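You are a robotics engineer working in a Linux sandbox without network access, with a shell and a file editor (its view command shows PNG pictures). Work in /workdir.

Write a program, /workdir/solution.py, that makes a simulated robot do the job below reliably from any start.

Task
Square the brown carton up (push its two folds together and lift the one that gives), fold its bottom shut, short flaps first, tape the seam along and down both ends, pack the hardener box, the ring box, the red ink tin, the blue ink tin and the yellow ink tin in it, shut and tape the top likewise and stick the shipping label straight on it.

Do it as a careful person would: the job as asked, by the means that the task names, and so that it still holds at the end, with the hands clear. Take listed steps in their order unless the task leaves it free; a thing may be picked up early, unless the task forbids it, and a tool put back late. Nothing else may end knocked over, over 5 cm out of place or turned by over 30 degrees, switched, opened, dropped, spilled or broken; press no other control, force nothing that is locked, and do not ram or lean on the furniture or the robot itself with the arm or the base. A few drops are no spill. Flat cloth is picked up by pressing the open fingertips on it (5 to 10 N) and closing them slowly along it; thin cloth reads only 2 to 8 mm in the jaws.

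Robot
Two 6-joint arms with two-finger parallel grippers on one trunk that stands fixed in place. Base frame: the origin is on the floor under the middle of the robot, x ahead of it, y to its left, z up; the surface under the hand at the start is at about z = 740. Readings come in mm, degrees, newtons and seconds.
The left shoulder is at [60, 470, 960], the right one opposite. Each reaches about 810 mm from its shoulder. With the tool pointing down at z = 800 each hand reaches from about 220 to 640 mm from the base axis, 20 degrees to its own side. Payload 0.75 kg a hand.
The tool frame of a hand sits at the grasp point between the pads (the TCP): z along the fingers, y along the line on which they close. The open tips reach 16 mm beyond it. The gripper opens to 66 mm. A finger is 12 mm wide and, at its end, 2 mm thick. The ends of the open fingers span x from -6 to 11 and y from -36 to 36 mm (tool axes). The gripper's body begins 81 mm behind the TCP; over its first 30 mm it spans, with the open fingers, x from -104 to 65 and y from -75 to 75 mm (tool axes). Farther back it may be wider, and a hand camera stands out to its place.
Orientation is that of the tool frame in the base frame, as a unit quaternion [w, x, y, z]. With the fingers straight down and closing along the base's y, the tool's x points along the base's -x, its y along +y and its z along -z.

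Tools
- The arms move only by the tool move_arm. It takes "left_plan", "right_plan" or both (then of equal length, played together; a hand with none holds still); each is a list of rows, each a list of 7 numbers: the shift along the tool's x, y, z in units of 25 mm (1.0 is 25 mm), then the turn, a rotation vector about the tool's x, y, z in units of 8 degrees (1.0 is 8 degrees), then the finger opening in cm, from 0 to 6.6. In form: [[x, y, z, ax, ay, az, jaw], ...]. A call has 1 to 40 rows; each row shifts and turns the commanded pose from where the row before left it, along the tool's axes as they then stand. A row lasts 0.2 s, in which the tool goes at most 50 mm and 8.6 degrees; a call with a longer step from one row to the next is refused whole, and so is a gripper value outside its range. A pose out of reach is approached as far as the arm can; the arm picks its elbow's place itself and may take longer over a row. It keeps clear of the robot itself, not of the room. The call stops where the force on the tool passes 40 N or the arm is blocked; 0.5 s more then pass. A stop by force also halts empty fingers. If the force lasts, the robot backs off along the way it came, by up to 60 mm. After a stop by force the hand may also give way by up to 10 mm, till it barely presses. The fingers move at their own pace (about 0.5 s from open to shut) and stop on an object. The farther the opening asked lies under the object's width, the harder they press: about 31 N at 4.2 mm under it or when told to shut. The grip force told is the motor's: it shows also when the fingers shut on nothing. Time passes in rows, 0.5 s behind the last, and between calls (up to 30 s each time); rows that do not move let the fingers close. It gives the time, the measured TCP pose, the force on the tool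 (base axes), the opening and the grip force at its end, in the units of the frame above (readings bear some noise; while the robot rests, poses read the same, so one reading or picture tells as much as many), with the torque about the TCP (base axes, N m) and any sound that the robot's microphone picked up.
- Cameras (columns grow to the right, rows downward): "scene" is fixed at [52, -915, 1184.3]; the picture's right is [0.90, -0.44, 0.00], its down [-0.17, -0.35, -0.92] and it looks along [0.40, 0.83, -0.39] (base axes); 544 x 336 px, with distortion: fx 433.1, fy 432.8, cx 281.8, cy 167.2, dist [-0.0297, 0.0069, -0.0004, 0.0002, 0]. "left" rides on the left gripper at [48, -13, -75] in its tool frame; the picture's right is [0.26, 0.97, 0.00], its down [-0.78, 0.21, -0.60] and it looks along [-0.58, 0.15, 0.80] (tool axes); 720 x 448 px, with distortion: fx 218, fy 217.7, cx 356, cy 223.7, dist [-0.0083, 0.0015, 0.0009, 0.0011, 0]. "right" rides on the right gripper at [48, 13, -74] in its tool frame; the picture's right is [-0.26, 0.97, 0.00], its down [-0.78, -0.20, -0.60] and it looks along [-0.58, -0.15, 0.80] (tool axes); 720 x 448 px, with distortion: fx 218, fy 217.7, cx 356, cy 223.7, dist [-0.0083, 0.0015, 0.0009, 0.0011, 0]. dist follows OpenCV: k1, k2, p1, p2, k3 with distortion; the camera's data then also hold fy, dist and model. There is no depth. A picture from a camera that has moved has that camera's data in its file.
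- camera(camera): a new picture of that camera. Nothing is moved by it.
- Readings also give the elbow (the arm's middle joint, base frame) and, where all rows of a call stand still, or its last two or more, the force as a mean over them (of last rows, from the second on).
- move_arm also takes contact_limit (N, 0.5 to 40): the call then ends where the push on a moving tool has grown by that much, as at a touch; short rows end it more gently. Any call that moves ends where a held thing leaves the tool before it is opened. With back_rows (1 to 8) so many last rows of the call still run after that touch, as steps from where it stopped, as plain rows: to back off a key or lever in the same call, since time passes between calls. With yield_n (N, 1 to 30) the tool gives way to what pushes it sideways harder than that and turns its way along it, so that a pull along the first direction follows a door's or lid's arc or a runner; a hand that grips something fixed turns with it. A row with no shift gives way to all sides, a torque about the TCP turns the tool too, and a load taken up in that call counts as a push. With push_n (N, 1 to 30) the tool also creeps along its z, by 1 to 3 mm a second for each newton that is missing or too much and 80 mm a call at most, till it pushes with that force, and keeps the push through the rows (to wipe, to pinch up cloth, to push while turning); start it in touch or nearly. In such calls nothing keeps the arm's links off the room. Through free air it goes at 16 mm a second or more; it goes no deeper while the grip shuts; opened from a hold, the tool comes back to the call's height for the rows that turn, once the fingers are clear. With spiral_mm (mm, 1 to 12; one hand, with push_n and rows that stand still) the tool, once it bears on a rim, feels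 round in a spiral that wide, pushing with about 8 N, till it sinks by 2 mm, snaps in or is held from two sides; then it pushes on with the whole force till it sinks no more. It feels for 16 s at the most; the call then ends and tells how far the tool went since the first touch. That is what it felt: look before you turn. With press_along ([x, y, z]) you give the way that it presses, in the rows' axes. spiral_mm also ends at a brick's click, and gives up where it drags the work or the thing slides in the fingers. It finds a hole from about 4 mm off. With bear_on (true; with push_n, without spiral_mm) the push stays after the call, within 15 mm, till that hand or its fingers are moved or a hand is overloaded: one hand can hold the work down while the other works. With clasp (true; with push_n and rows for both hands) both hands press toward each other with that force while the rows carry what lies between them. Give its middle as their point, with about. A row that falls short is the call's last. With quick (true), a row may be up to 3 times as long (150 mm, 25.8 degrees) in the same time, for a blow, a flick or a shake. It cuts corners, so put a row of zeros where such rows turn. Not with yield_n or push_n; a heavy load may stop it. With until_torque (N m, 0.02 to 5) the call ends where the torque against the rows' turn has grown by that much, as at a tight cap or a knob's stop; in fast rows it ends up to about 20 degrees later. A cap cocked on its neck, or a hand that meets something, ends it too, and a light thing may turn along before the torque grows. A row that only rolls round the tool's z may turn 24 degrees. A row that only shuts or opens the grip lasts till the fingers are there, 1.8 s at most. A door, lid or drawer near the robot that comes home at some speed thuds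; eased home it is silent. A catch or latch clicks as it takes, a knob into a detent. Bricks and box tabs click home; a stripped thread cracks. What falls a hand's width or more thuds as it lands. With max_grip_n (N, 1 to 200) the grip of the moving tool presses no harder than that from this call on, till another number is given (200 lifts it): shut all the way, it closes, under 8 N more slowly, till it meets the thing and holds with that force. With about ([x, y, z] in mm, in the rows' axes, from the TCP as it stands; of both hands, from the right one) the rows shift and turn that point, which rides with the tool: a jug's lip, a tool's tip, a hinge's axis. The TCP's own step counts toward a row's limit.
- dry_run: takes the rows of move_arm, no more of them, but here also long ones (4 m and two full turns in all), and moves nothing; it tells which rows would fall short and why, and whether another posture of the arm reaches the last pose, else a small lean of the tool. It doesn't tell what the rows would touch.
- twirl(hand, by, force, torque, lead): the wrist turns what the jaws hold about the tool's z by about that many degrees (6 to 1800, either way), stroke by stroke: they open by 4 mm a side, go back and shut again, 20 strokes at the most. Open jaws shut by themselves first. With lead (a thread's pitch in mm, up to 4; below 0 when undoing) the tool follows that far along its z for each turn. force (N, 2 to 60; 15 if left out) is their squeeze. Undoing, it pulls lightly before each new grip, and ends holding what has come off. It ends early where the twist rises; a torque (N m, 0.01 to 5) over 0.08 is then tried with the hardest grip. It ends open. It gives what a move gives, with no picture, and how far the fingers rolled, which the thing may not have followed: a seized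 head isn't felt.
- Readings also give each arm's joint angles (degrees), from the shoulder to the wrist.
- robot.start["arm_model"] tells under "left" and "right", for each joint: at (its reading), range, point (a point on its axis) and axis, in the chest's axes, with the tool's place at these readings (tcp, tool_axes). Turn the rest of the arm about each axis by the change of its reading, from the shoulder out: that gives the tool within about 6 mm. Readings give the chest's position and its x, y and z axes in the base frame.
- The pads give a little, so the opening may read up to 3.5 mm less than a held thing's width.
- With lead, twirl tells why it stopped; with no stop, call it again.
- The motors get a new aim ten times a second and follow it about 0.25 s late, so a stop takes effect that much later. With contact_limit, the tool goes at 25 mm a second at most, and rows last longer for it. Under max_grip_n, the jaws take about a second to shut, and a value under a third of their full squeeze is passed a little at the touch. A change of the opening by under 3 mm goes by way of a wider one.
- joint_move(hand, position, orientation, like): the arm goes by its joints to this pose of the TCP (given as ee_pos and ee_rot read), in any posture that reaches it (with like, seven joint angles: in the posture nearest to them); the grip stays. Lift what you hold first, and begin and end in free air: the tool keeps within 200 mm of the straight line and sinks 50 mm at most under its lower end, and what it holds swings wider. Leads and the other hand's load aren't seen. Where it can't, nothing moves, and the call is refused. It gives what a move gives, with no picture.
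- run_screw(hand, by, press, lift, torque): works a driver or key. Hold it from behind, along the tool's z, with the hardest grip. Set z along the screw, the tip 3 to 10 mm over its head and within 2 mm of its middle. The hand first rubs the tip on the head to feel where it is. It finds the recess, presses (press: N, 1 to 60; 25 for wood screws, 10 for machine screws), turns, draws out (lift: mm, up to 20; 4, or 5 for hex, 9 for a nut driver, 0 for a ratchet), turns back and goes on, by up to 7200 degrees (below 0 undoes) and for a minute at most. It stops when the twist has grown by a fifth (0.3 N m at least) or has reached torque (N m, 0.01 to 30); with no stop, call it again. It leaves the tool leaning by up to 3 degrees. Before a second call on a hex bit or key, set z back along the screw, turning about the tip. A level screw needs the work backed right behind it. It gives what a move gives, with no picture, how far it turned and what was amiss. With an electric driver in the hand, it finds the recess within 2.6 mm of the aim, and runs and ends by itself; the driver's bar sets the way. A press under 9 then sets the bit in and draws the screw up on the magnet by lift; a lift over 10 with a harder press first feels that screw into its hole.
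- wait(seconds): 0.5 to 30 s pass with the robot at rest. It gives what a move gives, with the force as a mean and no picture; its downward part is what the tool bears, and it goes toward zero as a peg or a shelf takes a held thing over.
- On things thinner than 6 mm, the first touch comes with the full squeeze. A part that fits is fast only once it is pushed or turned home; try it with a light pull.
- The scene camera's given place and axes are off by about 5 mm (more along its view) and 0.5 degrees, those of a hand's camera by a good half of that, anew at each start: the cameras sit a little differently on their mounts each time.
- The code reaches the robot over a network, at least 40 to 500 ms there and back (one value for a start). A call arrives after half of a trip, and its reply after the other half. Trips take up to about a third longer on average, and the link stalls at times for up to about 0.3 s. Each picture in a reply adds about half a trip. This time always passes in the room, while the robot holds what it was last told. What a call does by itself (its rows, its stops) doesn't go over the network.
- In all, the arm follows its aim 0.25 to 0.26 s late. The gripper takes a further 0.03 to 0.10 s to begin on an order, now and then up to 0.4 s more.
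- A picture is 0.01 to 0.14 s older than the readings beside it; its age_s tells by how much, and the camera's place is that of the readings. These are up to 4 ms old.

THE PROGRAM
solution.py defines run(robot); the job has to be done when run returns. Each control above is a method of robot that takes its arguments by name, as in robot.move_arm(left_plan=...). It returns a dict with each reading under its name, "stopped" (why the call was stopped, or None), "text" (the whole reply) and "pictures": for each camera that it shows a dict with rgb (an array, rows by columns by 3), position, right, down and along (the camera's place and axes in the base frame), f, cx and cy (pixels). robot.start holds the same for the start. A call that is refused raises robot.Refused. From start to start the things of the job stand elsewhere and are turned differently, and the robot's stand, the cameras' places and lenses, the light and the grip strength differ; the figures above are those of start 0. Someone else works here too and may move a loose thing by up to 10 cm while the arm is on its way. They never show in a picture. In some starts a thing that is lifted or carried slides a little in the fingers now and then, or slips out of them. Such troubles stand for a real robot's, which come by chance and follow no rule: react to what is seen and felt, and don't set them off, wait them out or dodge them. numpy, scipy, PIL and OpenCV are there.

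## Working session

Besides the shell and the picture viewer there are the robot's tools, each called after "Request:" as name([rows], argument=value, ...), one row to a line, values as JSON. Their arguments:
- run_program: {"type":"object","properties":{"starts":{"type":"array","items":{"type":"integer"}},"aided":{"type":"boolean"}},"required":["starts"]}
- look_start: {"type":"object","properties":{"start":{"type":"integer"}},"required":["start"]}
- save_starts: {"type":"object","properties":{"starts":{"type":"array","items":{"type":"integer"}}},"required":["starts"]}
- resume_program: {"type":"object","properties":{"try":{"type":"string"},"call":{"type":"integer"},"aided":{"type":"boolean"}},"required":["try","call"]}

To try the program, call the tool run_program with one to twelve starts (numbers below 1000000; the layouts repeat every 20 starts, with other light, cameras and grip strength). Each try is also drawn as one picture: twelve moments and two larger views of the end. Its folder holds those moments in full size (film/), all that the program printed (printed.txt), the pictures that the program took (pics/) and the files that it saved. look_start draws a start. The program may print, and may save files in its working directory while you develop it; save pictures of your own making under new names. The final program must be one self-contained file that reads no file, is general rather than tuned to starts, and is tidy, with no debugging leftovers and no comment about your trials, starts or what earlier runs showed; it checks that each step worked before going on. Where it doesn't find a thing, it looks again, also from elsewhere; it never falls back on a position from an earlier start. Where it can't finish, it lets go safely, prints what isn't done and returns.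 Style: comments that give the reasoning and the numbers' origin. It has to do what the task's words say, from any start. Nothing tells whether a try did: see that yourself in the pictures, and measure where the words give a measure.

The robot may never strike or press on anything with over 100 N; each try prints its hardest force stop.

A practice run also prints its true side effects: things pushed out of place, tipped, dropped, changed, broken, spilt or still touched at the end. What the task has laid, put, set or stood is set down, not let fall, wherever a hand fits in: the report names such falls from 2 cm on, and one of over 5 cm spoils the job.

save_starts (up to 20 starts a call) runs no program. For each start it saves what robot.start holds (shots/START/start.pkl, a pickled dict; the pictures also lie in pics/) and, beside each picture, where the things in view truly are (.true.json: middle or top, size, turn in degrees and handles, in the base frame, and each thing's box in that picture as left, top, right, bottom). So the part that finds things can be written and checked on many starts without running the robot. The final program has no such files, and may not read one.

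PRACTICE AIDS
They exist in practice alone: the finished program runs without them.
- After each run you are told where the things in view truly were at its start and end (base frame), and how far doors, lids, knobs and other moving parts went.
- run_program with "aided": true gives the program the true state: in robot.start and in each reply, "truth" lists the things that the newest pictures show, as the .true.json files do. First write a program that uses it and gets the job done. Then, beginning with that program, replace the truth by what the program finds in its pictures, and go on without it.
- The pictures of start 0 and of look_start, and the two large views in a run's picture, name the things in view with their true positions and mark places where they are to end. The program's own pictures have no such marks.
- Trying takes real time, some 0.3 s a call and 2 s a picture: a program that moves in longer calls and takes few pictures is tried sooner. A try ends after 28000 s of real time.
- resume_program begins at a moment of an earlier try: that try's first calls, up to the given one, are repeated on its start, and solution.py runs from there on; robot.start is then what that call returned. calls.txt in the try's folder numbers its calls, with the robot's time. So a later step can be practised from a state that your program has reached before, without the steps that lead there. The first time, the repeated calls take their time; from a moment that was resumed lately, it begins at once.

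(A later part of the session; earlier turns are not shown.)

```bash
cd /workdir; cat src/h_survey.py src/p_job.py
```

```text
# ----------------------------------------------------------------------------------------------
# Survey and calibration
# ----------------------------------------------------------------------------------------------

# The ends of the open fingers as the hands' own cameras show them.
FINGER_ENDS = [np.array([(x, side * (OPEN / 2 + y), z) for z, xs, ys in ((18.5, (-3, 7.1), (1, 2.5)), (-14, (-9.4, 15), (1, 12.3)))
                         for x in xs for y in ys]) for side in (-1, 1)]


def whiten(rig, views):
    """Take the light grey table as each camera's white."""
    spots = np.array([(x, y, TABLE) for x in range(320, 600, 10) for y in range(-700, 350, 10)])
    for camera in rig.white:
        colours = []
        for view in views:
            if view.camera == camera:
                pixels = view.project(spots)
                colours.append(sample(view.rgb, pixels)[view.inside(pixels) & (sample(view.free, pixels) > 0.99)])
        colours = np.vstack(colours)
        low, high = colours.min(1), colours.max(1)
        rig.white[camera] = np.median(colours[(low > 0.75 * high) & (low > 90) & (high < 250)], axis=0)


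def portrait(views):
    """The fingers against a bright ground: each pixel at its brightest in the views of one hand."""
    view = copy.copy(views[0])
    view.rgb, view.paints = np.max([v.rgb for v in views], axis=0), {}
    view.free = np.ones_like(view.free)
    return view


def calibrate(rig, views, place):
    """Fit the errors of joints and camera mounts, with the flat carton's place, to its outline.
    The spreads are the sizes that such errors are said to have."""
    joints, sag, base, mount = [1.2] * 3 + [2.5] * 3, [0.1, 0.15, 0.5, 0.3], [5, 5, 5, 0.3, 0.3], [2, 2, 3] + [0.2] * 3
    spread = [30, 30, 8] + 2 * (joints + sag + base + mount) + [5, 5, 10, 0.5, 0.5, 0.5]

    portraits = [portrait([view for view in views if view.camera == side]) for side in SIDES]

    def parts(numbers):
        _, left, right, scene = np.split(numbers, [3, 24, 45])
        for arm, own in ((rig.left, left), (rig.right, right)):
            arm.offsets, arm.sag = own[:6], np.r_[0, own[6:10], 0]
            arm.base = Pose(own[10:13]).turned(from_rotvec(np.r_[own[13:15], 0]), SHOULDER[arm.side])
            rig.mounts[arm.side] = Pose(own[15:18], from_rotvec(own[18:]))
        rig.mounts["scene"] = Pose(scene[:3], from_rotvec(scene[3:]))
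        for view in views + portraits:
            view.place()
        return ([(views, "card", [on_table(*numbers[:3]) @ solid for solid in FLAT])]
                + [([view], "dark", [view.tool @ end for end in FINGER_ENDS]) for view in portraits])

    numbers, agreement = fit(parts, np.r_[place, np.zeros(48)], spread, [STAND_BLOCK],
                             reaches=(45, 30, 20, 12, 7, 4, 4))
    parts(numbers)
    return numbers[:3], agreement


def table_corner(views):
    """A frame in the table's near left corner, x along its left edge."""
    plan = Plan(views, "light", TABLE, x=(60, 760), y=(-820, 800))
    light = plan.image > 0
    near = np.argmax(light.mean(1) > 0.3 * light.mean(1).max())
    left = np.argmax(np.cumsum((light[near:].mean(0) - 0.5) * (plan.points[0, :, 1] > 200)))
    # Tiles keep each piece of the outline ahead of the cameras.
    tiles = [slab((x, x + 100), (y - 100, y), (0, 0)) for x, y in [(x, 0) for x in range(100, 500, 100)]
             + [(0, y) for y in range(0, -1100, -100)]]
    numbers, _ = fit(lambda numbers: [(views, "light", [on_table(*numbers) @ tile for tile in tiles])],
                     [*plan.points[near, left, :2], 0], [20, 20, 2], [STAND_BLOCK], reaches=(25, 12, 6))
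    return on_table(*numbers)


# Tool places (x, y, z) and attitudes from which the hands see the whole table. They differ in
# every joint, so that the calibration can tell the joints' errors apart.
SURVEY = {"left": [(250, 50, 1000, 15, 150, 180), (250, 300, 950, 60, 90, 150), (450, 250, 1050, 15, 330, 90),
                   (500, 250, 1000, 60, 60, 60), (250, -50, 900, 60, 60, 60), (400, 250, 1050, 30, 180, 0),
                   (350, -50, 1000, 30, 180, 330), (250, 200, 1000, 60, 180, 330)],
          "right": [(500, -300, 950, 15, 180, 60), (450, -200, 1000, 45, 270, 150), (300, -150, 900, 45, 90, 270),
                    (350, -300, 950, 60, 150, 270), (200, -300, 1050, 45, 180, 0), (350, -650, 1100, 0, 0, 180),
                    (220, -580, 1000, 55, 240, 230), (350, -550, 1050, 45, 270, 150)]}
# Until they are found, low things may be anywhere and the leaflet anywhere at the back.
UNKNOWN = [block(Pose(), (0, 900), (-900, 900), (700, 830)), block(Pose(), (620, 900), (-600, 100), (700, 1020))]
SIGHT = rot_y(-8) @ Z       # the middle of the part of a hand's picture that the fingers leave free


class Bench:
    """What is where on the table."""

    def __init__(self, rig):
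        self.rig = rig
        self.hardener = small_box("hardener box", "orange", 120, 36, 32)
        self.ring_box = small_box("ring box", "green", 75, 56, 24)
        self.tins = [ink_tin(paint) for paint in ("red", "blue", "yellow")]
        self.items = [self.ring_box, *self.tins, self.hardener]
        self.carton, self.gun, self.feeder, self.leaflet = flat_carton(), tape_gun(), label_feeder(), leaflet()
        self.table = None
        self.false_alarm = False            # the last look took the carton for moved, and a better one did not
        self.gun_home = None                # where the gun lay
        self.gun_grip = None                # the tool in the held gun's frame
        self.gun_shift = np.zeros(3)        # how far the loaded hand is off its reading
        self.tails_heard = None             # of a strip that is laid but not yet looked at
        self.in_hand = self.item_grasp = None       # the item in the left hand, and the tool in its frame
        self.packed = []

    def blocks(self, *without):
        things = [self.carton, self.gun, self.feeder, self.leaflet, *self.items]
        return [part for thing in things if thing.pose and thing not in (*without, *self.packed, self.in_hand) for part in thing.blocks]

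    def inset(self, point):
        """How far a point lies inside the table's near and left edges."""
        x, y, _ = self.table.inv() @ point
        return min(x, -y)

    def survey(self):
        rig, views = self.rig, []
        for places in zip(*SURVEY.values()):
            travel(rig, UNKNOWN, **{side: Pose(place[:3], attitude(*place[3:])) for side, place in zip(SIDES, places)})
            views += [rig.look(side) for side in SIDES]
        views.append(rig.look("scene"))
        whiten(rig, views)
        place, _ = Plan(views, "card", TABLE + 10).match(FLAT, self.carton.yaws)
        place, agreement = calibrate(rig, views, place)
        note("calibration", (agreement,))
        if agreement < 0.75:
            raise Trouble("the flat carton was not seen clearly")
        self.carton.pose, self.table = on_table(*place), table_corner(views)
        # The gun and the red tin share a colour, as do the leaflet's pictures and the carton.
        left, right, back = dict(y=(-250, 560)), dict(x=(130, 850), y=(-850, -250)), dict(x=(place[0] + 170, 950))
        for thing, area in [(self.leaflet, back), (self.feeder, left), (self.gun, right), *[(i, left) for i in self.items]]:
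            thing.pose, agreement = thing.sought(views, **area)
            if agreement < 0.35:
                self.find(thing, **area)

    def viewpoint(self, arm, target, azimuth, lean, distance, others=None, sight=None):
        """Joint angles at which a hand's camera looks at a point, from about the given side."""
        options, blocks = [], self.blocks()
        for swerve, tilt, spin, nearer in product((0, -30, 30, -60, 60), (0, -15, 15), range(0, 360, 90), (0, 60)):
            R = attitude(lean + tilt, azimuth + swerve, azimuth + swerve + spin)
            R, way = (R, R @ SIGHT) if sight is None else (R @ axes(sight, X).T, R[:, 2])
            pose = touching(target - (distance - nearer) * way, R, arm.eye.p)
            room, q = ease(arm, [pose], blocks, held=arm.held, others=others)
            cost = (abs(swerve) + 2 * abs(tilt) + nearer / 2 + spin % 180 / 3 + np.abs(q - arm.q).max() / 5) / 20
            options.append((min(room, 20) - cost, q))
        return best(options, "look", -10)[0]

    def view_from(self, arm, target, azimuth, lean, distance):
        others = balls_of(self.rig.right if arm is self.rig.left else self.rig.left)
        travel(self.rig, self.blocks(), **{arm.side: self.viewpoint(arm, target, azimuth, lean, distance, others)})
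        return self.rig.look(arm.side)

    def find(self, thing, **area):
        """Look for a thing from several sides, round where it was last seen."""
        middle = thing.blocks[0][0].p
        arm = self.rig.left if middle[1] > -50 else self.rig.right
        area = area or dict(x=(middle[0] - 220, middle[0] + 220), y=(middle[1] - 300, middle[1] + 300))
        views = []
        for swerve in (0, 70, -70):
            views.append(self.view_from(arm, middle, homeward(arm, middle) + swerve, 30, 380))
            pose, agreement = thing.sought(views, self.blocks(thing), **area)
            if agreement > 0.4:
                thing.pose = pose
                return
        raise Trouble(f"the {thing.name} was not found")

    def stayed(self, thing, views, within=8.0):
        """Bring a thing's pose up to date from close by. False if it is not where it was."""
        before = thing.pose
        pose, agreement = thing.fitted(views, before, self.blocks(thing))
        note(thing.name, (agreement, pose.p - before.p))
        if agreement < 0.4:
            self.find(thing)
            return False
        thing.pose = pose
        return np.linalg.norm(pose.p - before.p) < within and abs(wrap(pose.yaw - before.yaw)) < within

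    def views_round(self, target, swerves=(0, 40), lean=40, distance=400):
        """Pictures of a point from all three cameras, the hands' so far round from their shoulders.
        A hand that holds the tape gun stays where it is."""
        rig, ends = self.rig, {}
        others = balls_of(rig.right) if rig.right.load else None
        for arm, swerve in zip(rig.arms.values(), swerves):
            if not arm.load:
                ends[arm.side] = self.viewpoint(arm, target, homeward(arm, target) + swerve, lean, distance, others)
                others = balls_of(arm, ends[arm.side])
        travel(rig, self.blocks(), **ends)
        for arm in rig.arms.values():
            if arm.held is None and arm.jaw < OPEN:
                rig.grip(arm, OPEN)
        return [rig.look(camera) for camera in rig.mounts]

    def sight_carton(self, model, starts, spread, views=()):
        """Find the numbers, near one of the starts, for which model(numbers) is the carton as it
        now stands. Unless the given views show that, the hands go and look."""
        def solids(numbers):
            return [corners(part) for part in model(numbers).blocks]

        self.carton = model(starts[0])
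        blocks = [STAND_BLOCK, *self.blocks(self.carton)]
        for swerves in (None, (0, 40), (-40, 80))[not views:]:
            if swerves:
                views = [*views, *self.views_round(self.carton.pose.p, swerves)]
            for rough, start in product((False, True), starts):
                guess = cover_best(views, "taped card", solids, start, 3 * np.array(spread)) if rough else start
                numbers, agreement = fit(lambda numbers: [(views, "taped card", solids(numbers))], guess, spread, blocks)
                note("carton", (agreement, numbers))
                if agreement > 0.62:
                    self.carton = model(numbers)
                    return numbers
        raise Trouble("the carton does not stand as it should")

    def sight_standing(self, flaps=(3, 3, 3, 3), views=()):
        """Bring the standing carton up to date; `flaps` is how uncertain its upper flaps' angles are."""
        carton = self.carton

        def model(numbers):
            return carton.but(pose=Pose((*numbers[:2], carton.pose.p[2]), rot_z(numbers[2])),
                              shear=numbers[3], upper=numbers[4:])

        self.sight_carton(model, [[*carton.place, carton.shear, *carton.upper]], [20, 20, 8, 4, *flaps], views)
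        tell("seen")
        return self.carton

    def carton_stayed(self, views=None):
        """A last look before the carton is touched, good to about 5 mm. False, with the carton
        found anew, if it is not where it was."""
        carton, views = self.carton, views or [self.rig.look(camera) for camera in self.rig.mounts]
        if isinstance(carton, Thing):
            return self.stayed(carton, views, within=13)

        def model(numbers):
            return carton.but(pose=carton.pose.moved([*numbers[:2], 0]).turned(rot_z(numbers[2])))

        numbers, agreement = fit(lambda numbers: [(views, "taped card", [corners(part) for part in model(numbers).blocks])],
                                 np.zeros(3), [10, 10, 4], [STAND_BLOCK, *self.blocks(carton)], reaches=(15, 9, 5, 4))
        note("carton still", (agreement, numbers))
        if agreement > 0.45 and np.linalg.norm(numbers * (1, 1, 2)) < 8 or self.false_alarm:
            self.false_alarm = False
            return True
        self.false_alarm = np.linalg.norm(self.sight_carton(model, [np.zeros(3)], [30, 30, 8])) < 6
        return False


# ----------------------------------------------------------------------------------------------
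# The job
# ----------------------------------------------------------------------------------------------

def shut_short_flaps(bench):
    """If the second pinch feels wrong too, the long flaps will show whether the short ones are in."""
    for _ in range(3):
        if fold_short_flaps(bench, taping_place(bench, bench.carton)) and min(bench.carton.upper[:2]) > 70:
            return


def shut_long_flaps(bench):
    """From 36 degrees on, the open fingers can span both flaps and hold them down."""
    for _ in range(3):
        if min(bench.carton.upper[2:]) > 37:
            return
        bend_long_flaps(bench, 89)
    if min(bench.carton.upper[2:]) < 34:
        raise Trouble("the long flaps do not shut")


def tape_end(bench):
    """The first strip counts if its two tails were both heard and seen, a later one if either."""
    for strip in range(3):
        if bench.tails_heard is None:
            if taping_room(bench, bench.carton, GUN_SWUNG[1])[0] < -2:
                move_carton(bench, taping_place(bench, bench.carton))
            shut_long_flaps(bench)
            take_gun(bench)
            bench.tails_heard = tape_seam(bench)
            put_gun_back(bench)
        holding, seen = tape_shown(bench)
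        heard, bench.tails_heard = bench.tails_heard, None
        if holding and (heard or seen if strip else heard and seen):
            return
    raise Trouble("the tape does not hold the seam")


def let_go(bench):
    """After trouble: ease off, draw both hands up, and set down what they still hold."""
    rig = bench.rig
    for arm in rig.arms.values():
        arm.bias = np.zeros(6)
        if arm.held is None:
            arm.jaw = min(arm.width + 20, OPEN)
        with suppress(Trouble):
            rig.move(**{arm.side: arm.pose}, step=8)
            for _ in range(4):
                if gap_to_blocks(balls_of(arm), [TABLE_BLOCK, *bench.blocks(bench.gun)]) < 25:
                    rig.move(**{arm.side: arm.goal.ahead(-12).moved(30 * Z)}, step=10)
    with suppress(Trouble):
        if bench.in_hand and not lost(bench):
            put_aside(bench)
    with suppress(Trouble):
        if rig.right.load and not holds_gun(rig.right):
            rig.right.load, rig.right.held, rig.right.touch_point = 0.0, None, TIP * Z
            bench.gun.pose = on_table(*rig.right.pose.p[:2], 0)
            rig.grip(rig.right, OPEN)
            bench.find(bench.gun)
            take_gun(bench)
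        if rig.right.load:
            put_gun_back(bench)


STEPS = [("finding the things", Bench.survey), ("making room", clear_space), ("squaring the carton up", square_up),
         ("turning its bottom up", stand_on_end), ("folding the bottom's short flaps", shut_short_flaps),
         ("folding its long flaps", shut_long_flaps), ("taping the bottom", tape_end),
         ("turning the carton upright", turn_upright), ("opening it wide", flare), ("packing the five items", pack),
         ("folding the top's short flaps", shut_short_flaps), ("folding its long flaps", shut_long_flaps),
         ("taping the top", tape_end), ("sticking the label on", stick_label)]


def done(bench, step):
    """Each step goes on from where things stand, so after trouble it can be tried again."""
    for _ in range(3):
        try:
            step(bench)
            return True
        except Trouble as trouble:
            print(f"Trouble: {trouble}.")
            trace()
            let_go(bench)
    return False


def run(robot):
    bench = Bench(Rig(robot))
    for k, (_, step) in enumerate(STEPS):
        if not done(bench, step):
            print("Not done: " + ", ".join(name for name, _ in STEPS[k:]) + ".")
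            return
    print("The carton is packed, taped at bottom and top, and labelled.")
```

```bash
cd /workdir; cat src/dev.py; cat exp/all.py; cat final.sh build.sh; cat tools/s.sh tools/d.sh
```

```text
import pickle as _pk, time as _tm
class Logged:
    """Development wrapper: logs every call."""
    def __init__(self, robot, base=0):
        self._r=robot; self.start=robot.start; self.Refused=robot.Refused; self.n=base; self.log=[]; self.truth={}
        self._take(robot.start); self.last=robot.start; self.t0=_tm.time(); self.time=robot.start.get('time',0)
    def _take(self,r):
        if r.get('pictures'): self.fresh=r.get('truth',[])
        for t in r.get('truth',[]):
            self.truth[t['name']]=dict(t,n=self.n) if r.get('pictures') or t['name'] not in self.truth else self.truth[t['name']]
    def __getattr__(self,name):
        f=getattr(self._r,name)
        def call(**kw):
            self.n+=1
            r=f(**kw); self._take(r); self.last=r; self.time=r.get('time',self.time)
            e={k:v for k,v in r.items() if k!='pictures'}
            e['pictures']={}
            for c,p in r.get('pictures',{}).items():
                fn=f'c{self.n:03d}_{c}.png'
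                if not MOCK: cv2.imwrite(fn,p['rgb'][:,:,::-1])
                e['pictures'][c]={**{k:v for k,v in p.items() if k!='rgb'},'file':fn}
            self.log.append(dict(n=self.n,call=name,kw=kw,reply=e,wall=_tm.time()-self.t0))
            for ln in r.get('text','').split('\n'):
                if 'out of reach' in ln: say(ln[:200])
            if r.get('stopped'): say('stopped:',r['stopped'])
            if r.get('heard'): say('heard',r['heard'])
            return r
        return call
    def dump(self):
        _pk.dump(dict(start={k:v for k,v in self.start.items()},log=self.log),open('log.pkl','wb'))
np.set_printoptions(precision=1,suppress=True,linewidth=200)
DEV={}; MOCK=False; RESUME=None
def say(*a):
    r=DEV['rig'].robot; ln=' '.join([f'[{r.n} {r.time:.0f}s]',*[('%.2f'%x if isinstance(x,float) else str(x)) for x in a]])
    if MOCK: print(ln)
    else: open('dev.txt','a').write(ln+'\n')
def note(what,vals):
    say(' .',what,*[f'P{v.p.round()}z{v.R[:,2].round(2).tolist()}y{v.yaw:.0f}' if isinstance(v,Pose) else v.round() if isinstance(v,np.ndarray) and v.size>3 else v for v in vals if isinstance(v,(Pose,np.ndarray,float,int,str))])
def checkpoint(name):
    rig,bench=DEV['rig'],DEV['bench']; r=rig.robot
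    if r.log and r.log[-1]['call']!='move_arm': rig.stay(rig.left)
    memo={}
    def enc(o):
        if isinstance(o,(View,Logged)): return None
        if isinstance(o,dict): return {k:enc(v) for k,v in o.items()}
        if isinstance(o,(list,tuple)): return type(o)(enc(v) for v in o)
        if type(o).__name__ in globals() and hasattr(o,'__dict__'):
            if id(o) not in memo: memo[id(o)]=m={'__class__':type(o).__name__}; m.update(enc(o.__dict__))
            return memo[id(o)]
        return o
    _pk.dump(dict(n=r.n,truth=r.truth,dev=enc(DEV)),open(f'ck_{name}.pkl','wb'))
    say(f'CHECKPOINT {name} wall={_tm.time()-r.t0:.0f}')
def thaw(path):
    d=_pk.load(open('/workdir/runs/'+path,'rb')); memo={}
    def dec(o):
        if isinstance(o,dict) and '__class__' in o:
            if id(o) not in memo:
                memo[id(o)]=x=object.__new__(globals()[o['__class__']]); x.__dict__.update({k:dec(v) for k,v in o.items() if k!='__class__'})
            return memo[id(o)]
        if isinstance(o,dict): return {k:dec(v) for k,v in o.items()}
        if isinstance(o,(list,tuple)): return type(o)(dec(v) for v in o)
        return o
    return d,dec(d['dev'])
def gauge():
    T=DEV['rig'].robot.truth
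    if 'brown carton back wall' in T:
        t=T['brown carton']; b=T['brown carton back wall']
        DEV['G']=DEV['bench'].carton.pose@Pose([1.3,0,0])@on_table(*t['centre'][:2],atan2(b['pivot'][1]-t['centre'][1],b['pivot'][0]-t['centre'][0])).inv()
def tell(tag='',cam=None):
    if MOCK: return
    rig=DEV['rig']; r=rig.robot
    for c in (cam or '').split(): rig.look(c)
    T=r.truth; s=tag+':'
    for a in rig.arms.values(): s+=f' {a.side[0].upper()} err{a.pose.p-a.goal.p} F{a.force.round()} w{a.width:.0f}'
    def now(n):
        n='brown carton '+n
        return ('%.0f'%T[n]['now']+('' if r.n-T[n].get('n',0)<4 else '?')) if n in T else '-'
    if 'G' in DEV and 'brown carton left wall' in T:
        a,b=[DEV['G']@vec(*T[f'brown carton {k} wall']['centre']) for k in SIDES]
        s+=f" | C{((a+b)/2).round()} y{atan2(*(b-a)[1::-1]):.1f}"
        s+=' W '+now('left wall')+'/'+now('right wall')+' B '+' '.join(now(k+' bottom flap') for k in ('left','right','front','back'))+' T '+' '.join(now(k+' top flap') for k in ('left','right','front','back'))
    say(s)
def run(robot):
    if RESUME:
        d,dev=thaw(RESUME); DEV.update(dev); rig=DEV['rig']; rig.robot=Logged(robot,d['n']); rig.robot.truth={**d['truth'],**rig.robot.truth}
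    else:
        DEV['rig']=rig=Rig(Logged(robot)); DEV['bench']=Bench(rig)
    b=DEV['bench']; fresh=Bench(rig)
    for t,f in zip([b.gun,b.feeder,b.leaflet,*b.items],[fresh.gun,fresh.feeder,fresh.leaflet,*fresh.items]): vars(t).update({k:v for k,v in vars(f).items() if k!='pose'})
    for k,v in vars(fresh).items(): vars(b).setdefault(k,v)
    try: main(DEV['bench'])
    except Exception:
        import traceback; tb='\n'.join(l for l in traceback.format_exc().split('\n') if not l.startswith('    '))[-600:]; MOCK or print(tb); say(tb)
    finally: rig.robot.dump()
def gshow(tag,cams='scene'):
    tell(tag,cams)
    if MOCK: return
    rig=DEV['rig']; b=DEV['bench']; g=rig.robot.truth.get('red tape gun'); P=(rig.right.pose@b.gun_grip.inv()).moved(b.gun_shift)
    say('      roller',b.carton.pose.inv()@(P@ROLLER),'gun err',g and P.inv()@(DEV['G']@vec(*g['centre']))-vec(-141.5,47,29),[t for t in rig.robot.fresh if 'tape' in t['name'] and 'gun' not in t['name']] or '')
def ishow(item=None):
    if MOCK: return
    r=DEV['rig'].robot; b=DEV['bench']; T=r.truth
    if 'G' not in DEV: return
    a,c=[DEV['G']@vec(*T[f'brown carton {k} wall']['centre']) for k in SIDES]; C=Pose((a+c)/2,rot_z(wrap(atan2(*(c-a)[1::-1]),180)))
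    seen={}
    for e in r.log[-3:]:
        for t in e['reply'].get('truth',[]) if e['reply']['pictures'] else []:
            if 'centre' not in t: continue
            p=C.inv()@(DEV['G']@vec(*t['centre']))
            if 'carton' not in t['name'] and abs(p[0])<130 and abs(p[1])<100: seen[tuple(p.round())]=f"{t['name'][:4]}{p.round()}t{t.get('tilt')}"
    say('   true',*seen.values())
def lshow(tag,cams='left right scene'):
    tell(tag,cams)
    if MOCK: return
    rig=DEV['rig']; b=DEV['bench']; g=rig.robot.truth.get('shipping label'); p=DEV['G']@vec(*g['centre'])
    say('      label',rig.robot.n-g['n'],'in carton',b.carton.pose.inv()@p,'in tool',rig.left.pose.inv()@p,{k:v for k,v in g.items() if k not in('name','n','centre')})
def trace():
    import traceback; tb=traceback.format_exc(); say('TROUBLE line ',' '.join(re.findall(r'in (\w+)\n',tb)),tb.strip().split('\n')[-1])
NAMES='survey clear square stood short long taped upright flared packed short2 long2 taped2 label'.split()
def steps(bench,first='survey',last='label'):
    for k in range(NAMES.index(first),NAMES.index(last)+1):
        if not done(bench,STEPS[k][1]): print('NOT DONE',NAMES[k]); return
        if k==0: gauge()
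        checkpoint(NAMES[k])
    print('done')
def cshow(tag,want=None,cam='scene'):
    """true pose of the carton against a wanted one"""
    if MOCK: return
    rig=DEV['rig']; rig.look(cam); T={t['name']:t for t in rig.robot.fresh}
    P={k[13:]:DEV['G']@vec(*t['centre']) for k,t in T.items() if k.startswith('brown carton') and 'centre' in t}
    s=tag
    for a in rig.arms.values(): s+=f' {a.side[0].upper()} err{a.pose.p-a.goal.p} rot{rotvec(a.goal.R.T@a.pose.R).round()} F{a.force.round()}'
    for w in ('right','back','left','front'):
        if w+' top flap' in P and w+' bottom flap' in P:
            d=P[w+' bottom flap']-P[w+' top flap']; s+=f' axis el {atan2(d[2],np.hypot(*d[:2])):.0f}'; break
    if want: s+=f' (want {np.degrees(np.arcsin(want.pose.R[2,2])):.0f})'+''.join(f' {w[0]}{(want.pose.inv()@P[w+" wall"]).round()}' for w in ('left','right','back') if w+' wall' in P)
    say(s,'W',*[T[k]['now'] for k in ('brown carton right wall',) if k in T])

def main(bench): steps(bench)
#!/bin/bash
# final.sh : the clean program -> solution.py
cd /workdir; cat src/[a-y]_*.py | grep -vE '^\s*(note|tell|trace|ishow|gshow|lshow|say|checkpoint)\(.*\)$' > solution.py
python3 -m py_compile solution.py; grep -nE '\b(note|tell|trace|ishow|gshow|lshow|say|checkpoint)\(' solution.py; python3 -m pyflakes solution.py 2>/dev/null; wc -l solution.py
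#!/bin/bash
# build.sh exp/foo.py : library parts + dev wrapper + experiment -> solution.py
cd /workdir; cat src/[a-c]_*.py $(ls src/[d-y]_*.py 2>/dev/null) src/dev.py "$@" > solution.py; python3 -m py_compile solution.py
#!/bin/bash
# s.sh run : checkpoints and troubles
for d in /workdir/runs/$1*; do echo "== $(basename $d)"; grep -E 'CHECKPOINT|TROUBLE|stopped|Traceback|Error|thud|line [0-9]' $d/dev.txt | grep -v 'left the tool' | sed -E 's/^\[([0-9]+) [0-9]+s\] CHECKPOINT (\w+) .*/\2:\1/; s/<run_path>.//' | cut -c1-200 | tr '\n' ' '; echo; done; date +%T
#!/bin/bash
# d.sh run [from-pattern] : compact dev log
for d in /workdir/runs/$1*; do echo "== $d"; awk -v p="${2:-.}" '$0~p{f=1} f' $d/dev.txt | grep -v '\. look\|\. work\|\. take \|\. put the' | sed 's/  */ /g; s/\[ /[/g; s/\. / /g; s/\.\]/]/g; s/ \]/]/g' | cut -c1-${3:-175}; done
```

```bash
cd /workdir; cat src/i_items.py src/j_square.py
```

```text
# ----------------------------------------------------------------------------------------------
# Picking and placing the five items, which all stand on the left arm's side
# ----------------------------------------------------------------------------------------------

PAD = vec(2, 0, 8)      # the point between the fingers that is brought to an item's middle
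RELEASE = 8             # how much wider than an item the jaws open to let it go
ASIDE = 200             # left of this y an item is out of the carton's way


def item_grasp(item, lean, spin):
    """The tool in an item's frame: across its width, near its top, leaning along its length."""
    return touching((item.size[2] - 9) * Z, attitude(lean, spin, spin), PAD)


def lean_of(grasp):
    return atan2(-grasp.R[2, 0], -grasp.R[2, 2])


def item_balls(item, grasp):
    length, width, height = item.size
    r = min(width, height) / 2
    middles = [(x, y, height / 2) for x in np.linspace(r - length / 2, length / 2 - r, 4) for y in (r - width / 2, width / 2 - r)]
    return np.column_stack([grasp.inv() @ middles, np.full(len(middles), r + 1)])


def holds(arm, item):
    return abs(arm.width - item.size[1] + 1.5) < 5


def grasps(bench, item, leans):
    """Ways to take an item off the table: room, the tool in the item's frame, joint angles above."""
    arm, blocks, options = bench.rig.left, bench.blocks(item), []
    for lean, spin in product(leans, range(0, 360, 30 if item in bench.tins else 180)):
        grasp = item_grasp(item, lean, spin)
        room, q = ease(arm, [(item.pose @ grasp).moved(h * Z) for h in (80, 40, 0)], blocks)
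        options.append((min(room, 15) - abs(lean) / 20 - np.abs(q - arm.q).max() / 100, grasp, q))
    return options


def slide_out(bench, item):
    """Draw an item that the jaws can't get round into the open, with the fingertips on its top."""
    rig, arm, blocks, options = bench.rig, bench.rig.left, bench.blocks(item), []
    for azimuth, spin in product(range(0, 360, 30), range(0, 360, 90)):
        start = touching(item.pose.p + item.size[2] * Z + 10 * heading(azimuth), attitude(25, azimuth, azimuth + spin))
        shift = 45 * heading(azimuth)
        room, q = ease(arm, [start.ahead(-80), start, start.moved(shift)], blocks, 0)
        gap = gap_of_blocks([(pose.moved(shift), half) for pose, half in item.blocks], blocks)
        options.append((min(room, gap / 2), start, shift, q))
    start, shift, q = best(options, f"slide the {item.name} out")
    arm.jaw = 0
    travel(rig, bench.blocks(), left=q)
    rig.move(left=[start.ahead(-5), Press(start, -4 * Z), Press(start.moved(1.2 * shift), -4 * Z),
                   start.moved(shift).ahead(-60)], step=8)
    item.pose, arm.jaw = item.pose.moved(shift), OPEN


def pick(bench, item, leans):
    """Lift an item off the table. Its frame is turned, as its symmetry allows, so that the jaws
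    close along its y."""
    rig, arm = bench.rig, bench.rig.left
    for _ in range(7):
        room, grasp, q = roomiest(grasps(bench, item, leans))
        note(f"take {item.name}", (room,))
        if room < -1:
            slide_out(bench, item)
            continue
        arm.jaw = OPEN
        travel(rig, bench.blocks(), left=q)
        if not bench.stayed(item, [rig.look("left")]):
            continue
        rig.move(left=(item.pose @ grasp).moved(32 * Z), step=20)
        rig.settle(arm)
        rig.move(left=item.pose @ grasp, step=10)
        rig.settle(arm)
        if np.linalg.norm(arm.pose.p - (item.pose @ grasp).p) < 6:
            rig.grip(arm, 0, max_grip_n=20)
        if holds(arm, item):
            # The jaws centre the item between them; the other two ways it stays where it stood.
            grasp = grasp @ Pose(((item.pose @ grasp).inv() @ arm.pose).p * (1, 0, 1))
            rig.move(left=arm.goal.moved(65 * Z), step=15)
            if holds(arm, item):
                arm.held, spin = item_balls(item, grasp), Pose(R=rot_z(grasp.yaw))
                item.pose, bench.in_hand, bench.item_grasp = item.pose @ spin, item, spin.inv() @ grasp
                return
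        rig.grip(arm, OPEN)
        rig.move(left=q)
    raise Trouble(f"the {item.name} could not be picked up")


def sight_held(bench, view):
    """Take the grasp as the hand's camera shows it: the item may have slid or swung between the pads."""
    arm, item, grasp = bench.rig.left, bench.in_hand, bench.item_grasp

    def seen(numbers):
        return (Pose(numbers[:3] + PAD, rot_y(numbers[3])) @ Pose(-PAD) @ grasp.inv()).inv()

    paint, solids = item.looks[0]
    numbers, agreement = fit(lambda numbers: [([view], paint, [view.tool @ seen(numbers).inv() @ solid for solid in solids])],
                             np.zeros(4), [6, 1, 5, 5], reaches=(12, 8, 5, 3, 2))
    note("held", (agreement, numbers[:3], numbers[3]))
    grasp = seen(numbers) if agreement > 0.4 else grasp
    item.pose, arm.held, bench.item_grasp = view.tool @ grasp.inv(), item_balls(item, grasp), grasp


def set_down(bench, pose, rise, sideways=np.zeros(3)):
    """Lower the held item from right above a pose, or from a little to its side, let go and draw
    the fingers up. False, with the item still in hand, if something is in the way."""
    rig, arm, item, down = bench.rig, bench.rig.left, bench.in_hand, pose @ bench.item_grasp
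    rig.move(left=down.moved(sideways + 52 * Z), step=15)
    rig.settle(arm, within=1.2)
    rig.move(left=[down.moved(sideways + 8 * Z), down.moved(7 * Z)], step=7)
    if arm.force[2] > 5 and arm.pose.p[2] > arm.goal.p[2] + 6:
        rig.move(left=down.moved(rise * Z), step=15)
        return False
    rig.move(left=Press(down, -Z), step=4)
    item.pose, arm.held, bench.in_hand = pose, None, None
    rig.grip(arm, item.size[1] + RELEASE)
    rig.move(left=arm.pose.moved(30 * Z), step=8)
    rig.move(left=down.moved(rise * Z), step=25)
    return True


def lost(bench):
    """After a carry: whether the item has slipped out. If so, it is looked for."""
    arm, item = bench.rig.left, bench.in_hand
    if holds(arm, item):
        return False
    item.pose, arm.held, bench.in_hand = on_table(*arm.pose.p[:2], 0), None, None
    bench.rig.grip(arm, OPEN)
    bench.rig.move(left=arm.pose.moved(30 * Z))
    bench.find(item)
    return True


def free_spot(bench):
    """A place out of the way, in easy reach, with room for the fingers all round the held item.
    Gives the item's pose there and the joint angles above it."""
    arm, item, grasp, blocks, spots, options = bench.rig.left, bench.in_hand, bench.item_grasp, bench.blocks(), [], []
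    for x, y, turn in product(range(220, 600, 15), range(ASIDE + 20, 500, 15), (0, 50, -50)):
        pose = on_table(x, y, item.pose.yaw + turn)
        reach = np.linalg.norm((pose.p - SHOULDER["left"])[:2])
        balls = item_balls(item, pose.inv())
        if 270 < reach < 520 and min(bench.inset(ball[:3]) - ball[3] for ball in balls) > 30:
            gap = gap_to_blocks(balls, blocks)
            spots.append((min(gap, 45) - np.linalg.norm(pose.p - item.pose.p) / 50 - abs(turn) / 60, pose))
    for worth, pose in sorted(spots, key=lambda spot: -spot[0])[:100]:
        room, q = ease(arm, [(pose @ grasp).moved(h * Z) for h in (65, 30, 0)], blocks, near=arm.q)
        options.append((min(room, 15) + worth / 3 - np.abs(q - arm.q).max() / 100, pose, q))
    return best(options, f"put the {item.name} aside", 5)


def put_aside(bench):
    rig, item = bench.rig, bench.in_hand
    for _ in range(3):
        spot, q = free_spot(bench)
        travel(rig, bench.blocks(), left=q)
        if lost(bench):
            return
        sight_held(bench, rig.look("left"))
        if set_down(bench, spot, 70):
            return
        for other in bench.items:
            if other not in (item, *bench.packed):
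                bench.find(other)
    raise Trouble(f"the {item.name} could not be set down")


def clear_space(bench):
    """Put the items that stand where the carton is to be worked on farther to the left."""
    for _ in range(2 * len(bench.items)):
        near = [item for item in bench.items if item.pose.p[1] < ASIDE]
        if not near:
            return
        leans = (0, 15, -15, 30, -30)
        item = max(near, key=lambda item: roomiest(grasps(bench, item, leans))[0])
        pick(bench, item, leans)
        put_aside(bench)
    raise Trouble("the items could not be put aside")


# ----------------------------------------------------------------------------------------------
# Squaring the carton up. Places are given in the flat carton's frame.
# ----------------------------------------------------------------------------------------------

# The way up: the end walls' angle, the push along the diagonal between the folds and the push
# down the right wall (N), and the leans of the left and of the right hand. The diagonal's lever
# grows with the angle, so its push falls off. The push down the wall, well over the joints'
# friction, keeps the fingertips in the crease. The left hand leans away from the rising wall.
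RISE = np.array([(2, 22, 0, 19, 18), (7, 22, 0, 19, 18), (13, 17, 0, 20, 18), (20, 10, 3, 22, 18), (30, 7, 5, 24, 18),
                 (45, 4, 7, 28, 17), (60, 3, 9, 32, 15), (72, 2.5, 10, 36, 13), (80, 2, 10, 40, 10), (88, 1.5, 10, 48, 8)])
# The four creases spring back by 45 degrees, so they are bent that far past square.
FOLDED, OVERBENT = 2.0, 135.0


def at_left_fold(flat, lean):
    """The toe stands on the table. At a lean of 19 degrees the heel is then as high as the crease."""
    return flat @ touching(vec(-110, 0, (TOE - HEEL)[0] * sin(lean)), attitude(lean, 180, 180), HEEL)


def at_right_fold(flat, angle):
    """The heel on the crease. In the flat carton the push has a lever of only 3.2 mm, and each
    millimetre that a fingertip is off its crease takes half a millimetre from that."""
    lean = np.interp(angle, RISE[:, 0], RISE[:, 4])
    return flat @ touching(vec(110 + 160 * cos(angle), 0, BOARD + 160 * sin(angle)), attitude(lean, 0, 0), HEEL)


def squaring_room(bench, flat):
    rig, blocks = bench.rig, bench.blocks(bench.carton)
    swept = [part for angle in (FOLDED, OVERBENT) for part in lying(*flat.p[:2], flat.yaw, angle).blocks]
    room = min(gap_of_blocks(swept, [STAND_BLOCK, *blocks]), bench.inset(flat.p) - 70, bench.inset(flat @ (160 * X)) - 70)
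    if room < 0:
        return room
    return min(room, ease(rig.left, [at_left_fold(flat, lean) for lean in RISE[[0, -1], 3]], blocks)[0],
               ease(rig.right, [at_right_fold(flat, angle) for angle in (FOLDED, 80, OVERBENT)], blocks)[0])


def squaring_place(bench, now):
    """Where both hands have room for the whole move, best square to the robot and close by."""
    options = []
    for flat in [now, *(on_table(*place) for place in product(range(300, 440, 20), range(-220, -50, 20), (-100, -90, -80)))]:
        way = np.hypot(np.linalg.norm(flat.p - now.p), flat.yaw - now.yaw)
        options.append((min(squaring_room(bench, flat), 22) - way / 25 + 4 * (flat is now), flat))
    return best(options, "square the carton up", -5)[0]


def drag_flat(bench, start, target, angle):
    """Slide the flat carton along with a hand on each half: fingertips grip better than the table.
    If it stands partly open, they press it flat again."""
    rig, blocks, height = bench.rig, bench.blocks(bench.carton), 160 * sin(angle - FOLDED)
    grips, above = {}, {}
    for arm, x, z in ((rig.left, -80, 8), (rig.right, 200, 12)):
        options = []
        for y, lean, spin in product((0, -40, 40), (5, 20, 33), (0, 180)):
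            azimuth = homeward(arm, start @ vec(x, y, z)) - start.yaw
            grip = touching(vec(x, y, z), attitude(lean, azimuth, azimuth + spin))
            room, q = ease(arm, [(start @ grip).moved((70 + height) * Z), start @ grip, target @ grip], blocks)
            options.append((min(room, 25) - lean / 10 - abs(y) / 20 - spin / 100, grip, q))
        grips[arm.side], above[arm.side] = best(options, "slide the carton along", -5)
    travel(rig, bench.blocks(), **above)
    if not bench.carton_stayed():
        return
    rig.move(step=12, **{side: [(start @ grip).moved(5 * Z), Press(start @ grip, -5 * Z)] for side, grip in grips.items()})
    rig.work(limit=4, within=13, **{side: [Press(start.toward(target, part) @ grip, -5 * Z) for part in (0.3, 0.65, 1)]
                                   for side, grip in grips.items()})
    rig.move(step=12, **{arm.side: [arm.pose, arm.pose.moved((60 + height) * Z)] for arm in rig.arms.values()})
    if isinstance(bench.carton, Thing):
        bench.carton.pose = target
    else:
        sight_lying(bench, target, angle)


def rising(flat, angle, diagonal, downward, lean):
    """Both hands' goals for a line of RISE."""
    push = -diagonal * unit((220 + 160 * cos(angle), 0, 160 * sin(angle))) - downward * vec(cos(angle), 0, sin(angle))
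    return (Press(at_left_fold(flat, lean), flat.R @ vec(-push[0], 0, -2 - diagonal / 7)),
            Press(at_right_fold(flat, angle), flat.R @ push))


def raise_walls(rig, flat, angle, harder):
    """From above the two folds: push them together, lift the right one and take it over."""
    along, left, right = flat.R[:, 0], rig.left, rig.right
    flat = flat.moved(-6 * along)           # the right hand shoves the carton against the left one
    stop, beside = Press(at_left_fold(flat, 19), -2 * Z), at_right_fold(flat, angle).moved(13 * along)
    rig.move(stop.moved(15 * Z), beside.moved(15 * Z), step=15)
    rig.settle(left, right)
    rig.move(stop, beside, step=5)
    rig.settle(right, within=0.7, tries=3)
    rig.move(right=Press(at_right_fold(flat, angle), -2 * along), step=4)
    goals = [rising(flat, max(there, angle), diagonal + harder * (there < 10), downward, lean)
             for there, diagonal, downward, lean, _ in RISE[RISE[:, 0] > angle - 4]]
    for stretch, step in ((goals[:2], 3), (goals[2:], 6)):
        if stretch:
            rig.move(*map(list, zip(*stretch)), step=step)
            tell("rise", "scene")
    stop = left.goal
    rig.move(left=stop.moved(6 * Z - 15 * along), step=4)
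    rig.move(left=stop.moved(130 * Z - 170 * along))
    tell("alone", "scene")
    rig.move(right=[Press(at_right_fold(flat, over), -push * Z) for over, push in ((100, 10), (115, 7))], step=6)
    tell("115", "scene")
    rig.move(right=Press(at_right_fold(flat, OVERBENT), -4 * Z), step=3)
    rig.stay(right, 20)                     # held there, the creases set a little more
    tell("over", "scene")
    rig.move(right=[at_right_fold(flat, back).moved(up * Z) for back, up in ((120, 0), (105, 0), (95, 1), (88, 50))], step=8)


def as_it_lies(carton):
    """The frame under its front wall, and the angle of its end walls."""
    if isinstance(carton, Thing):
        return carton.pose, FOLDED
    return on_table(*carton.wall(3).p[:2], carton.pose.yaw), carton.shear + 90


def sight_lying(bench, flat, angle):
    bench.sight_carton(lambda numbers: lying(*numbers[:3], np.clip(numbers[3], FOLDED, 110)),
                       [[*flat.p[:2], flat.yaw, there] for there in (angle, 25)], [20, 25, 6, 25])


def square_up(bench):
    rig, failures = bench.rig, 0
    if isinstance(bench.carton, Carton):
        sight_lying(bench, *as_it_lies(bench.carton))
    for _ in range(12):
        flat, angle = as_it_lies(bench.carton)
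        if angle > 74:                      # the short flaps, folded in between the walls, do the rest
            return
        place = squaring_place(bench, flat)
        if place is not flat:
            drag_flat(bench, flat, place, angle)
            flat, angle = as_it_lies(bench.carton)
            if squaring_room(bench, flat) < 0:
                continue
        rig.left.jaw = rig.right.jaw = OPEN
        travel(rig, bench.blocks(), left=at_left_fold(flat, 22 + angle / 3).ahead(-90), right=at_right_fold(flat, angle).ahead(-80))
        if bench.carton_stayed():
            flat = as_it_lies(bench.carton)[0]
            bench.carton = lying(*flat.p[:2], flat.yaw, angle)
            raise_walls(rig, flat, angle, min(3 * failures, 6))
            sight_lying(bench, flat, 85)
            tell("squared")
            failures += 1
    raise Trouble("the carton does not stay square")
```

```bash
cd /workdir; cat src/k_turn.py src/l_flaps.py
```

```text
# ----------------------------------------------------------------------------------------------
# Turning the carton: it is too wide for the jaws, so both hands clasp it by opposite walls.
# ----------------------------------------------------------------------------------------------

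CLASP = 8.0     # N; the empty carton weighs about 1
LIFT = 22.0     # the arms hang up to 10 mm low when stretched
# Of four fingertips only two might bear, and the carton would swing about them. Three all bear.
CLASP_JAWS = {"left": 0.0, "right": OPEN}


def on_wall(carton, k, roll, lean):
    """The fingertips on the middle of a wall. They hold up to a lean of 35 degrees."""
    corner = HEEL if lean > 0 else TOE
    tool = touching((PAD - corner)[0] * Z, axes(-X * cos(lean) - Z * sin(lean), -Z), corner)
    return carton.wall(k) @ Pose(R=rot_x(roll)) @ tool


def tilt_of(carton, axis):
    """Its place, and by how much it is turned from upright about one of its own level axes."""
    yaw = wrap(atan2(*(carton.pose.R @ axis)[1::-1]) - atan2(*axis[1::-1]))
    return vec(*carton.pose.p[:2], yaw), rotvec(rot_z(-yaw) @ carton.pose.R) @ axis


def turning(carton, start, tilt, axis, place):
    """The carton at even stages of a turn about one of its axes that ends upright at a place.
    On the way it swerves from the robot's stand."""
    stages = []
    for part in np.linspace(0, 1, max(round(abs(tilt) / 15), 4) + 1):
        stage = carton.at(*(start + part * (place - start)), rot(axis, (1 - part) * tilt), LIFT)
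        while 0 < part < 1 and gap_of_blocks(stage.blocks, [STAND_BLOCK]) < 20:
            stage.pose = stage.pose.moved(4 * X)
        stages.append(stage)
    return stages


def clasp_options(bench, arm, k, stages, rolls, leans):
    """Room, roll, first and last lean, and joint angles for one hand to take a wall through stages."""
    blocks, options = bench.blocks(bench.carton), []
    stages = stages[::len(stages) // 6 + 1]
    for roll, (first, last) in product(rolls, leans):
        poses = [on_wall(stage, k, roll, lean) for stage, lean in zip(stages, np.linspace(first, last, len(stages)))]
        before, after = (poses[i].moved(25 * stages[i].wall(k).R[:, 0] - LIFT * Z) for i in (0, -1))
        room, q = ease(arm, [before, *poses, after], blocks, CLASP_JAWS[arm.side])
        options.append((min(room, 20) - abs(roll) / 30 - (abs(first) + abs(last)) / 20, roll, first, last, q))
    return options


def turn_plan(bench, stages, walls, rolls, leans):
    """The room for a turn, the stages, and each hand's wall and way to clasp it."""
    gap = gap_of_blocks([part for stage in [*stages[1:], stages[-1].at(*stages[-1].place)] for part in stage.blocks],
                        [STAND_BLOCK, *bench.blocks(bench.carton)])
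    if gap < 0:
        return gap - 50, stages, None
    clasps = {side: (k, *roomiest(clasp_options(bench, bench.rig.arms[side], k, stages, rolls, leans)))
              for side, k in walls.items()}
    return min(gap, *(clasp[1] for clasp in clasps.values())), stages, clasps


def sight_turned(bench, axis):
    """If the carton has slipped in the clasp, it lies tipped about the same axis."""
    carton = bench.carton

    def tipped(numbers):
        return carton.but(shear=numbers[4]).at(*numbers[:3], rot(axis, numbers[3]))

    try:
        bench.sight_standing()
    except Trouble:
        tilts = (90, 60) if axis is X else (90, -90, 180)
        bench.sight_carton(tipped, [[*carton.place, tilt, 0] for tilt in tilts], [30, 30, 8, 6, 5])


def turn_over(bench, axis, stages, clasps):
    """Gives whether the carton then stands upright."""
    rig, ways, outward, start = bench.rig, {}, {}, {}
    for side, (k, _, roll, first, last, q) in clasps.items():
        way = [Press(on_wall(stage, k, roll, lean), -CLASP * stage.wall(k).R[:, 0])
               for stage, lean in zip(stages, np.linspace(first, last, len(stages)))]
        ways[side] = [Press(way[0].moved(-LIFT * Z), way[0].force), *way, Press(way[-1].moved(-LIFT * Z), way[-1].force)]
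        outward[side] = stages[-1].wall(k).R[:, 0]
        start[side] = q - rig.arms[side].error(q)
        rig.grip(rig.arms[side], CLASP_JAWS[side])
    travel(rig, bench.blocks(), **start)
    if not bench.carton_stayed():
        return False
    rig.move(step=10, **{side: way[0].moved(-1.5 * way[0].force) for side, way in ways.items()})
    rig.settle(rig.left, rig.right)
    rig.move(step=5, **{side: [way[0].moved(0), way[0]] for side, way in ways.items()})
    tell("clasp")
    rig.move(step=15, turn=4, **{side: way[1:-1] for side, way in ways.items()})
    tell("over")
    rig.move(step=4, **{side: [way[-1], way[-1].moved(0), way[-1].moved(25 * outward[side])] for side, way in ways.items()})
    bench.carton = stages[-1].at(*stages[-1].place)
    note("place", (bench.carton.place,))
    sight_turned(bench, axis)
    return abs(tilt_of(bench.carton, axis)[1]) < 1


def move_carton(bench, place):
    """Carry the standing carton to a place."""
    for _ in range(3):
        stages = turning(bench.carton, bench.carton.place, 0, Y, place)
        plans = [turn_plan(bench, stages, walls, range(-60, 61, 15), [(20, 20), (33, 33)]) for walls in (FLANK_OF, END_OF)]
        if turn_over(bench, Y, *best(plans, "move the carton", -3)):
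            return


def stand_on_end(bench):
    """Roll the squared carton on to its top flaps, so that its bottom is up."""
    carton, options = bench.carton.but(shear=0.0), []
    next_place = taping_place(bench, carton)
    for place in product((320, 350, 380, 405), (-95, -75, -50), (-72, -62)):
        standing = carton.at(*place)
        room = min(footing(bench, standing), pinch_plan(bench, [standing, carton.at(*next_place)])[0])
        options.append((room - np.linalg.norm(place - vec(350, -70, -66)) / 15, place))
    for _ in range(4):
        plans = []
        for room, place in sorted(options, reverse=True)[:8]:
            plan = turn_plan(bench, turning(carton, *tilt_of(bench.carton, X), X, place), END_OF,
                             range(-75, 76, 15), [(lean, lean) for lean in (18, 25, 31)])
            plans.append((min(room, plan[0]) + room / 10, *plan[1:]))
        if turn_over(bench, X, *best(plans, "stand the carton on end", -3)):
            return
    raise Trouble("the carton could not be stood on end")


# ----------------------------------------------------------------------------------------------
# Folding the flaps of the end that is up
# ----------------------------------------------------------------------------------------------

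PINCH_DEPTH = 32.0


def footing(bench, carton):
    """How far a standing carton is from all else; a corner may jut 50 mm over the table's edge."""
    feet = [carton.pose @ vec(x * HALF_LENGTH, y * HALF_WIDTH, 0) for x in (-1, 1) for y in (-1, 1)]
    return min(gap_of_blocks(carton.blocks, [STAND_BLOCK, *bench.blocks(bench.carton)]), min(map(bench.inset, feet)) + 50)


def astride(carton, k, lean, x, z):
    """The jaws across an end wall, their middle x outside its crease and their tips z above it.
    The hand leans along the wall, which lifts its camera over the long flaps."""
    azimuth = 90 * np.sign(lean)
    return carton.wall(k) @ touching(vec(x, 0, SHORT_HINGE + z) - 8 * heading(azimuth), attitude(abs(lean), azimuth, azimuth))


def pinch_plan(bench, stages):
    """The room to pinch both end walls and take the carton through stages, and for each hand
    its lean and its joint angles at the start."""
    blocks, plan = bench.blocks(bench.carton), {}
    for side, k in END_OF.items():
        options = []
        for lean in (14, 22, 30, -14, -22, -30):
            poses = [astride(stages[0], k, lean, 62, 55), astride(stages[0], k, lean, -20, 20),
                     *(astride(stage, k, lean, -20, -PINCH_DEPTH) for stage in stages), astride(stages[-1], k, lean, -20, 35)]
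            room, q = ease(bench.rig.arms[side], poses, blocks)
            options.append((min(room, 22) - abs(lean) / 8, lean, q))
        plan[side] = roomiest(options)
    return min(choice[0] for choice in plan.values()), {side: choice[1:] for side, choice in plan.items()}


def fold_short_flaps(bench, place):
    """A flap keeps only about 55 % of a bend. So each is folded in with the inner finger and then
    pinched against its wall, to 165 degrees, after which it rests shut. While they have hold of
    the walls, the hands slide the carton to a place. Gives whether both pinches were felt."""
    rig, carton = bench.rig, bench.carton.but(shear=bench.carton.shear / 2)
    stages = [carton.but(shear=0.0).at(*(carton.place + part * (place - carton.place))) for part in np.linspace(0, 1, 4)]
    plan, = best([pinch_plan(bench, stages)], "fold the short flaps", -6)

    def go(spots, push=0.0, **options):
        rig.move(**{side: [Press(astride(stage, END_OF[side], lean, x, z), -push * Z) for stage, x, z in spots]
                    for side, (lean, _) in plan.items()}, **options)

    rig.left.jaw = rig.right.jaw = OPEN
    travel(rig, bench.blocks(), **{side: q - rig.arms[side].error(q) for side, (_, q) in plan.items()})
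    if not bench.carton_stayed():
        return False
    go([(carton, 55, 55)])
    rig.settle(rig.left, rig.right)
    go([(carton, 35 - 55 * sin(a - 4), 55 * cos(a - 4)) for a in range(0, 91, 15)] + [(stages[0], -24, -PINCH_DEPTH)], step=9)
    tell("in")
    for opening in (45, 28, 14, 14):        # wall and flap form a wedge that would squeeze the hands up
        rig.left.jaw = rig.right.jaw = opening
        go([(stages[0], 3 - opening / 2, -PINCH_DEPTH)], 2.0, step=4, max_grip_n=15)
    tell("pinched")
    pinched = all(8 < arm.width < 28 for arm in rig.arms.values())
    go([(stage, -3, 2 - PINCH_DEPTH) for stage in stages[1:]], 2.0, step=8, turn=3)
    tell("carried")
    rig.left.jaw = rig.right.jaw = OPEN
    go([(stages[-1], -20, 4 - PINCH_DEPTH), (stages[-1], -20, 35)], step=7, max_grip_n=200)
    bench.carton = stages[-1].but(upper=[90, 90, *carton.upper[2:]])
    bench.sight_standing((15, 15, 5, 5))
    return pinched


def on_long_flap(carton, k, angle, way, R):
    """The shut fingertips on a long flap, to bend it in (way 1) or out (-1), which takes 0.27 N m."""
    flap, radius = carton.flap(k, angle), 66 - abs(angle) / 9
    push = way * 270 / radius * (way * (angle - carton.upper[k]) > 5)
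    return Press(touching(flap @ vec(4 * way, 0, radius), R), -push * flap.R[:, 0])


def long_flap_plan(bench, carton, angle):
    """The room to bend both long flaps to an angle, and for each hand its attitude and first joint angles."""
    blocks, plan, others, way = bench.blocks(bench.carton), {}, None, np.sign(angle)
    for side, k in FLANK_OF.items():
        arm, outward, options = bench.rig.arms[side], carton.wall(k).yaw, []
        for lean, swerve, spin in product((35, 50) if way > 0 else (12, 24), (0, -30, 30, -55, 55), (180, 135, 225, 0)):
            R = attitude(lean, outward + swerve, outward + swerve + spin)
            poses = [on_long_flap(carton, k, there, way, R) for there in (carton.upper[k] - 24 * way, angle / 2, angle)]
            room, q = ease(arm, poses, blocks, 0, others=others)
            room = min(room, gap_to_blocks(arm_balls(side, q, 0), carton.blocks) + 8)
            options.append((min(room, 18) - abs(swerve) / 30 - abs(spin - 180) / 90, R, q, poses[-1 if way > 0 else 0]))
        *plan[side], inmost = roomiest(options)
        others = arm_balls(side, inverse(side, inmost, plan[side][2]), 0)
    return min(choice[0] for choice in plan.values()), {side: choice[1:] for side, choice in plan.items()}


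def bend_long_flaps(bench, angle):
    """Both at once, so that the two pushes cancel. They spring back nearly halfway."""
    rig, carton, way = bench.rig, bench.carton, np.sign(angle)
    plan, = best([long_flap_plan(bench, carton, angle)], "bend the long flaps", -6)

    def goals(angles):
        return {side: [on_long_flap(carton, FLANK_OF[side], there, way, R) for there in angles(carton.upper[FLANK_OF[side]])]
                for side, (R, _) in plan.items()}

    for arm in rig.arms.values():
        rig.grip(arm, 0)
    travel(rig, bench.blocks(), **{side: q - rig.arms[side].error(q) for side, (_, q) in plan.items()})
    if not bench.carton_stayed():
        return
    rig.settle(rig.left, rig.right)
    rig.work(**goals(lambda now: np.linspace(now - 2 * way, angle, abs(angle) // 11 + 1)))
    tell("bent")
    rig.move(step=10, **{side: [back.moved(0), off.moved(20 * Z)]
                         for side, (back, off) in goals(lambda now: (angle - 29 * way, angle - 64 * way)).items()})
    bench.carton = carton.but(upper=[*carton.upper[:2], *[0.66 * angle - 10 * way] * 2])
    bench.sight_standing((1, 1, 15, 15))
```

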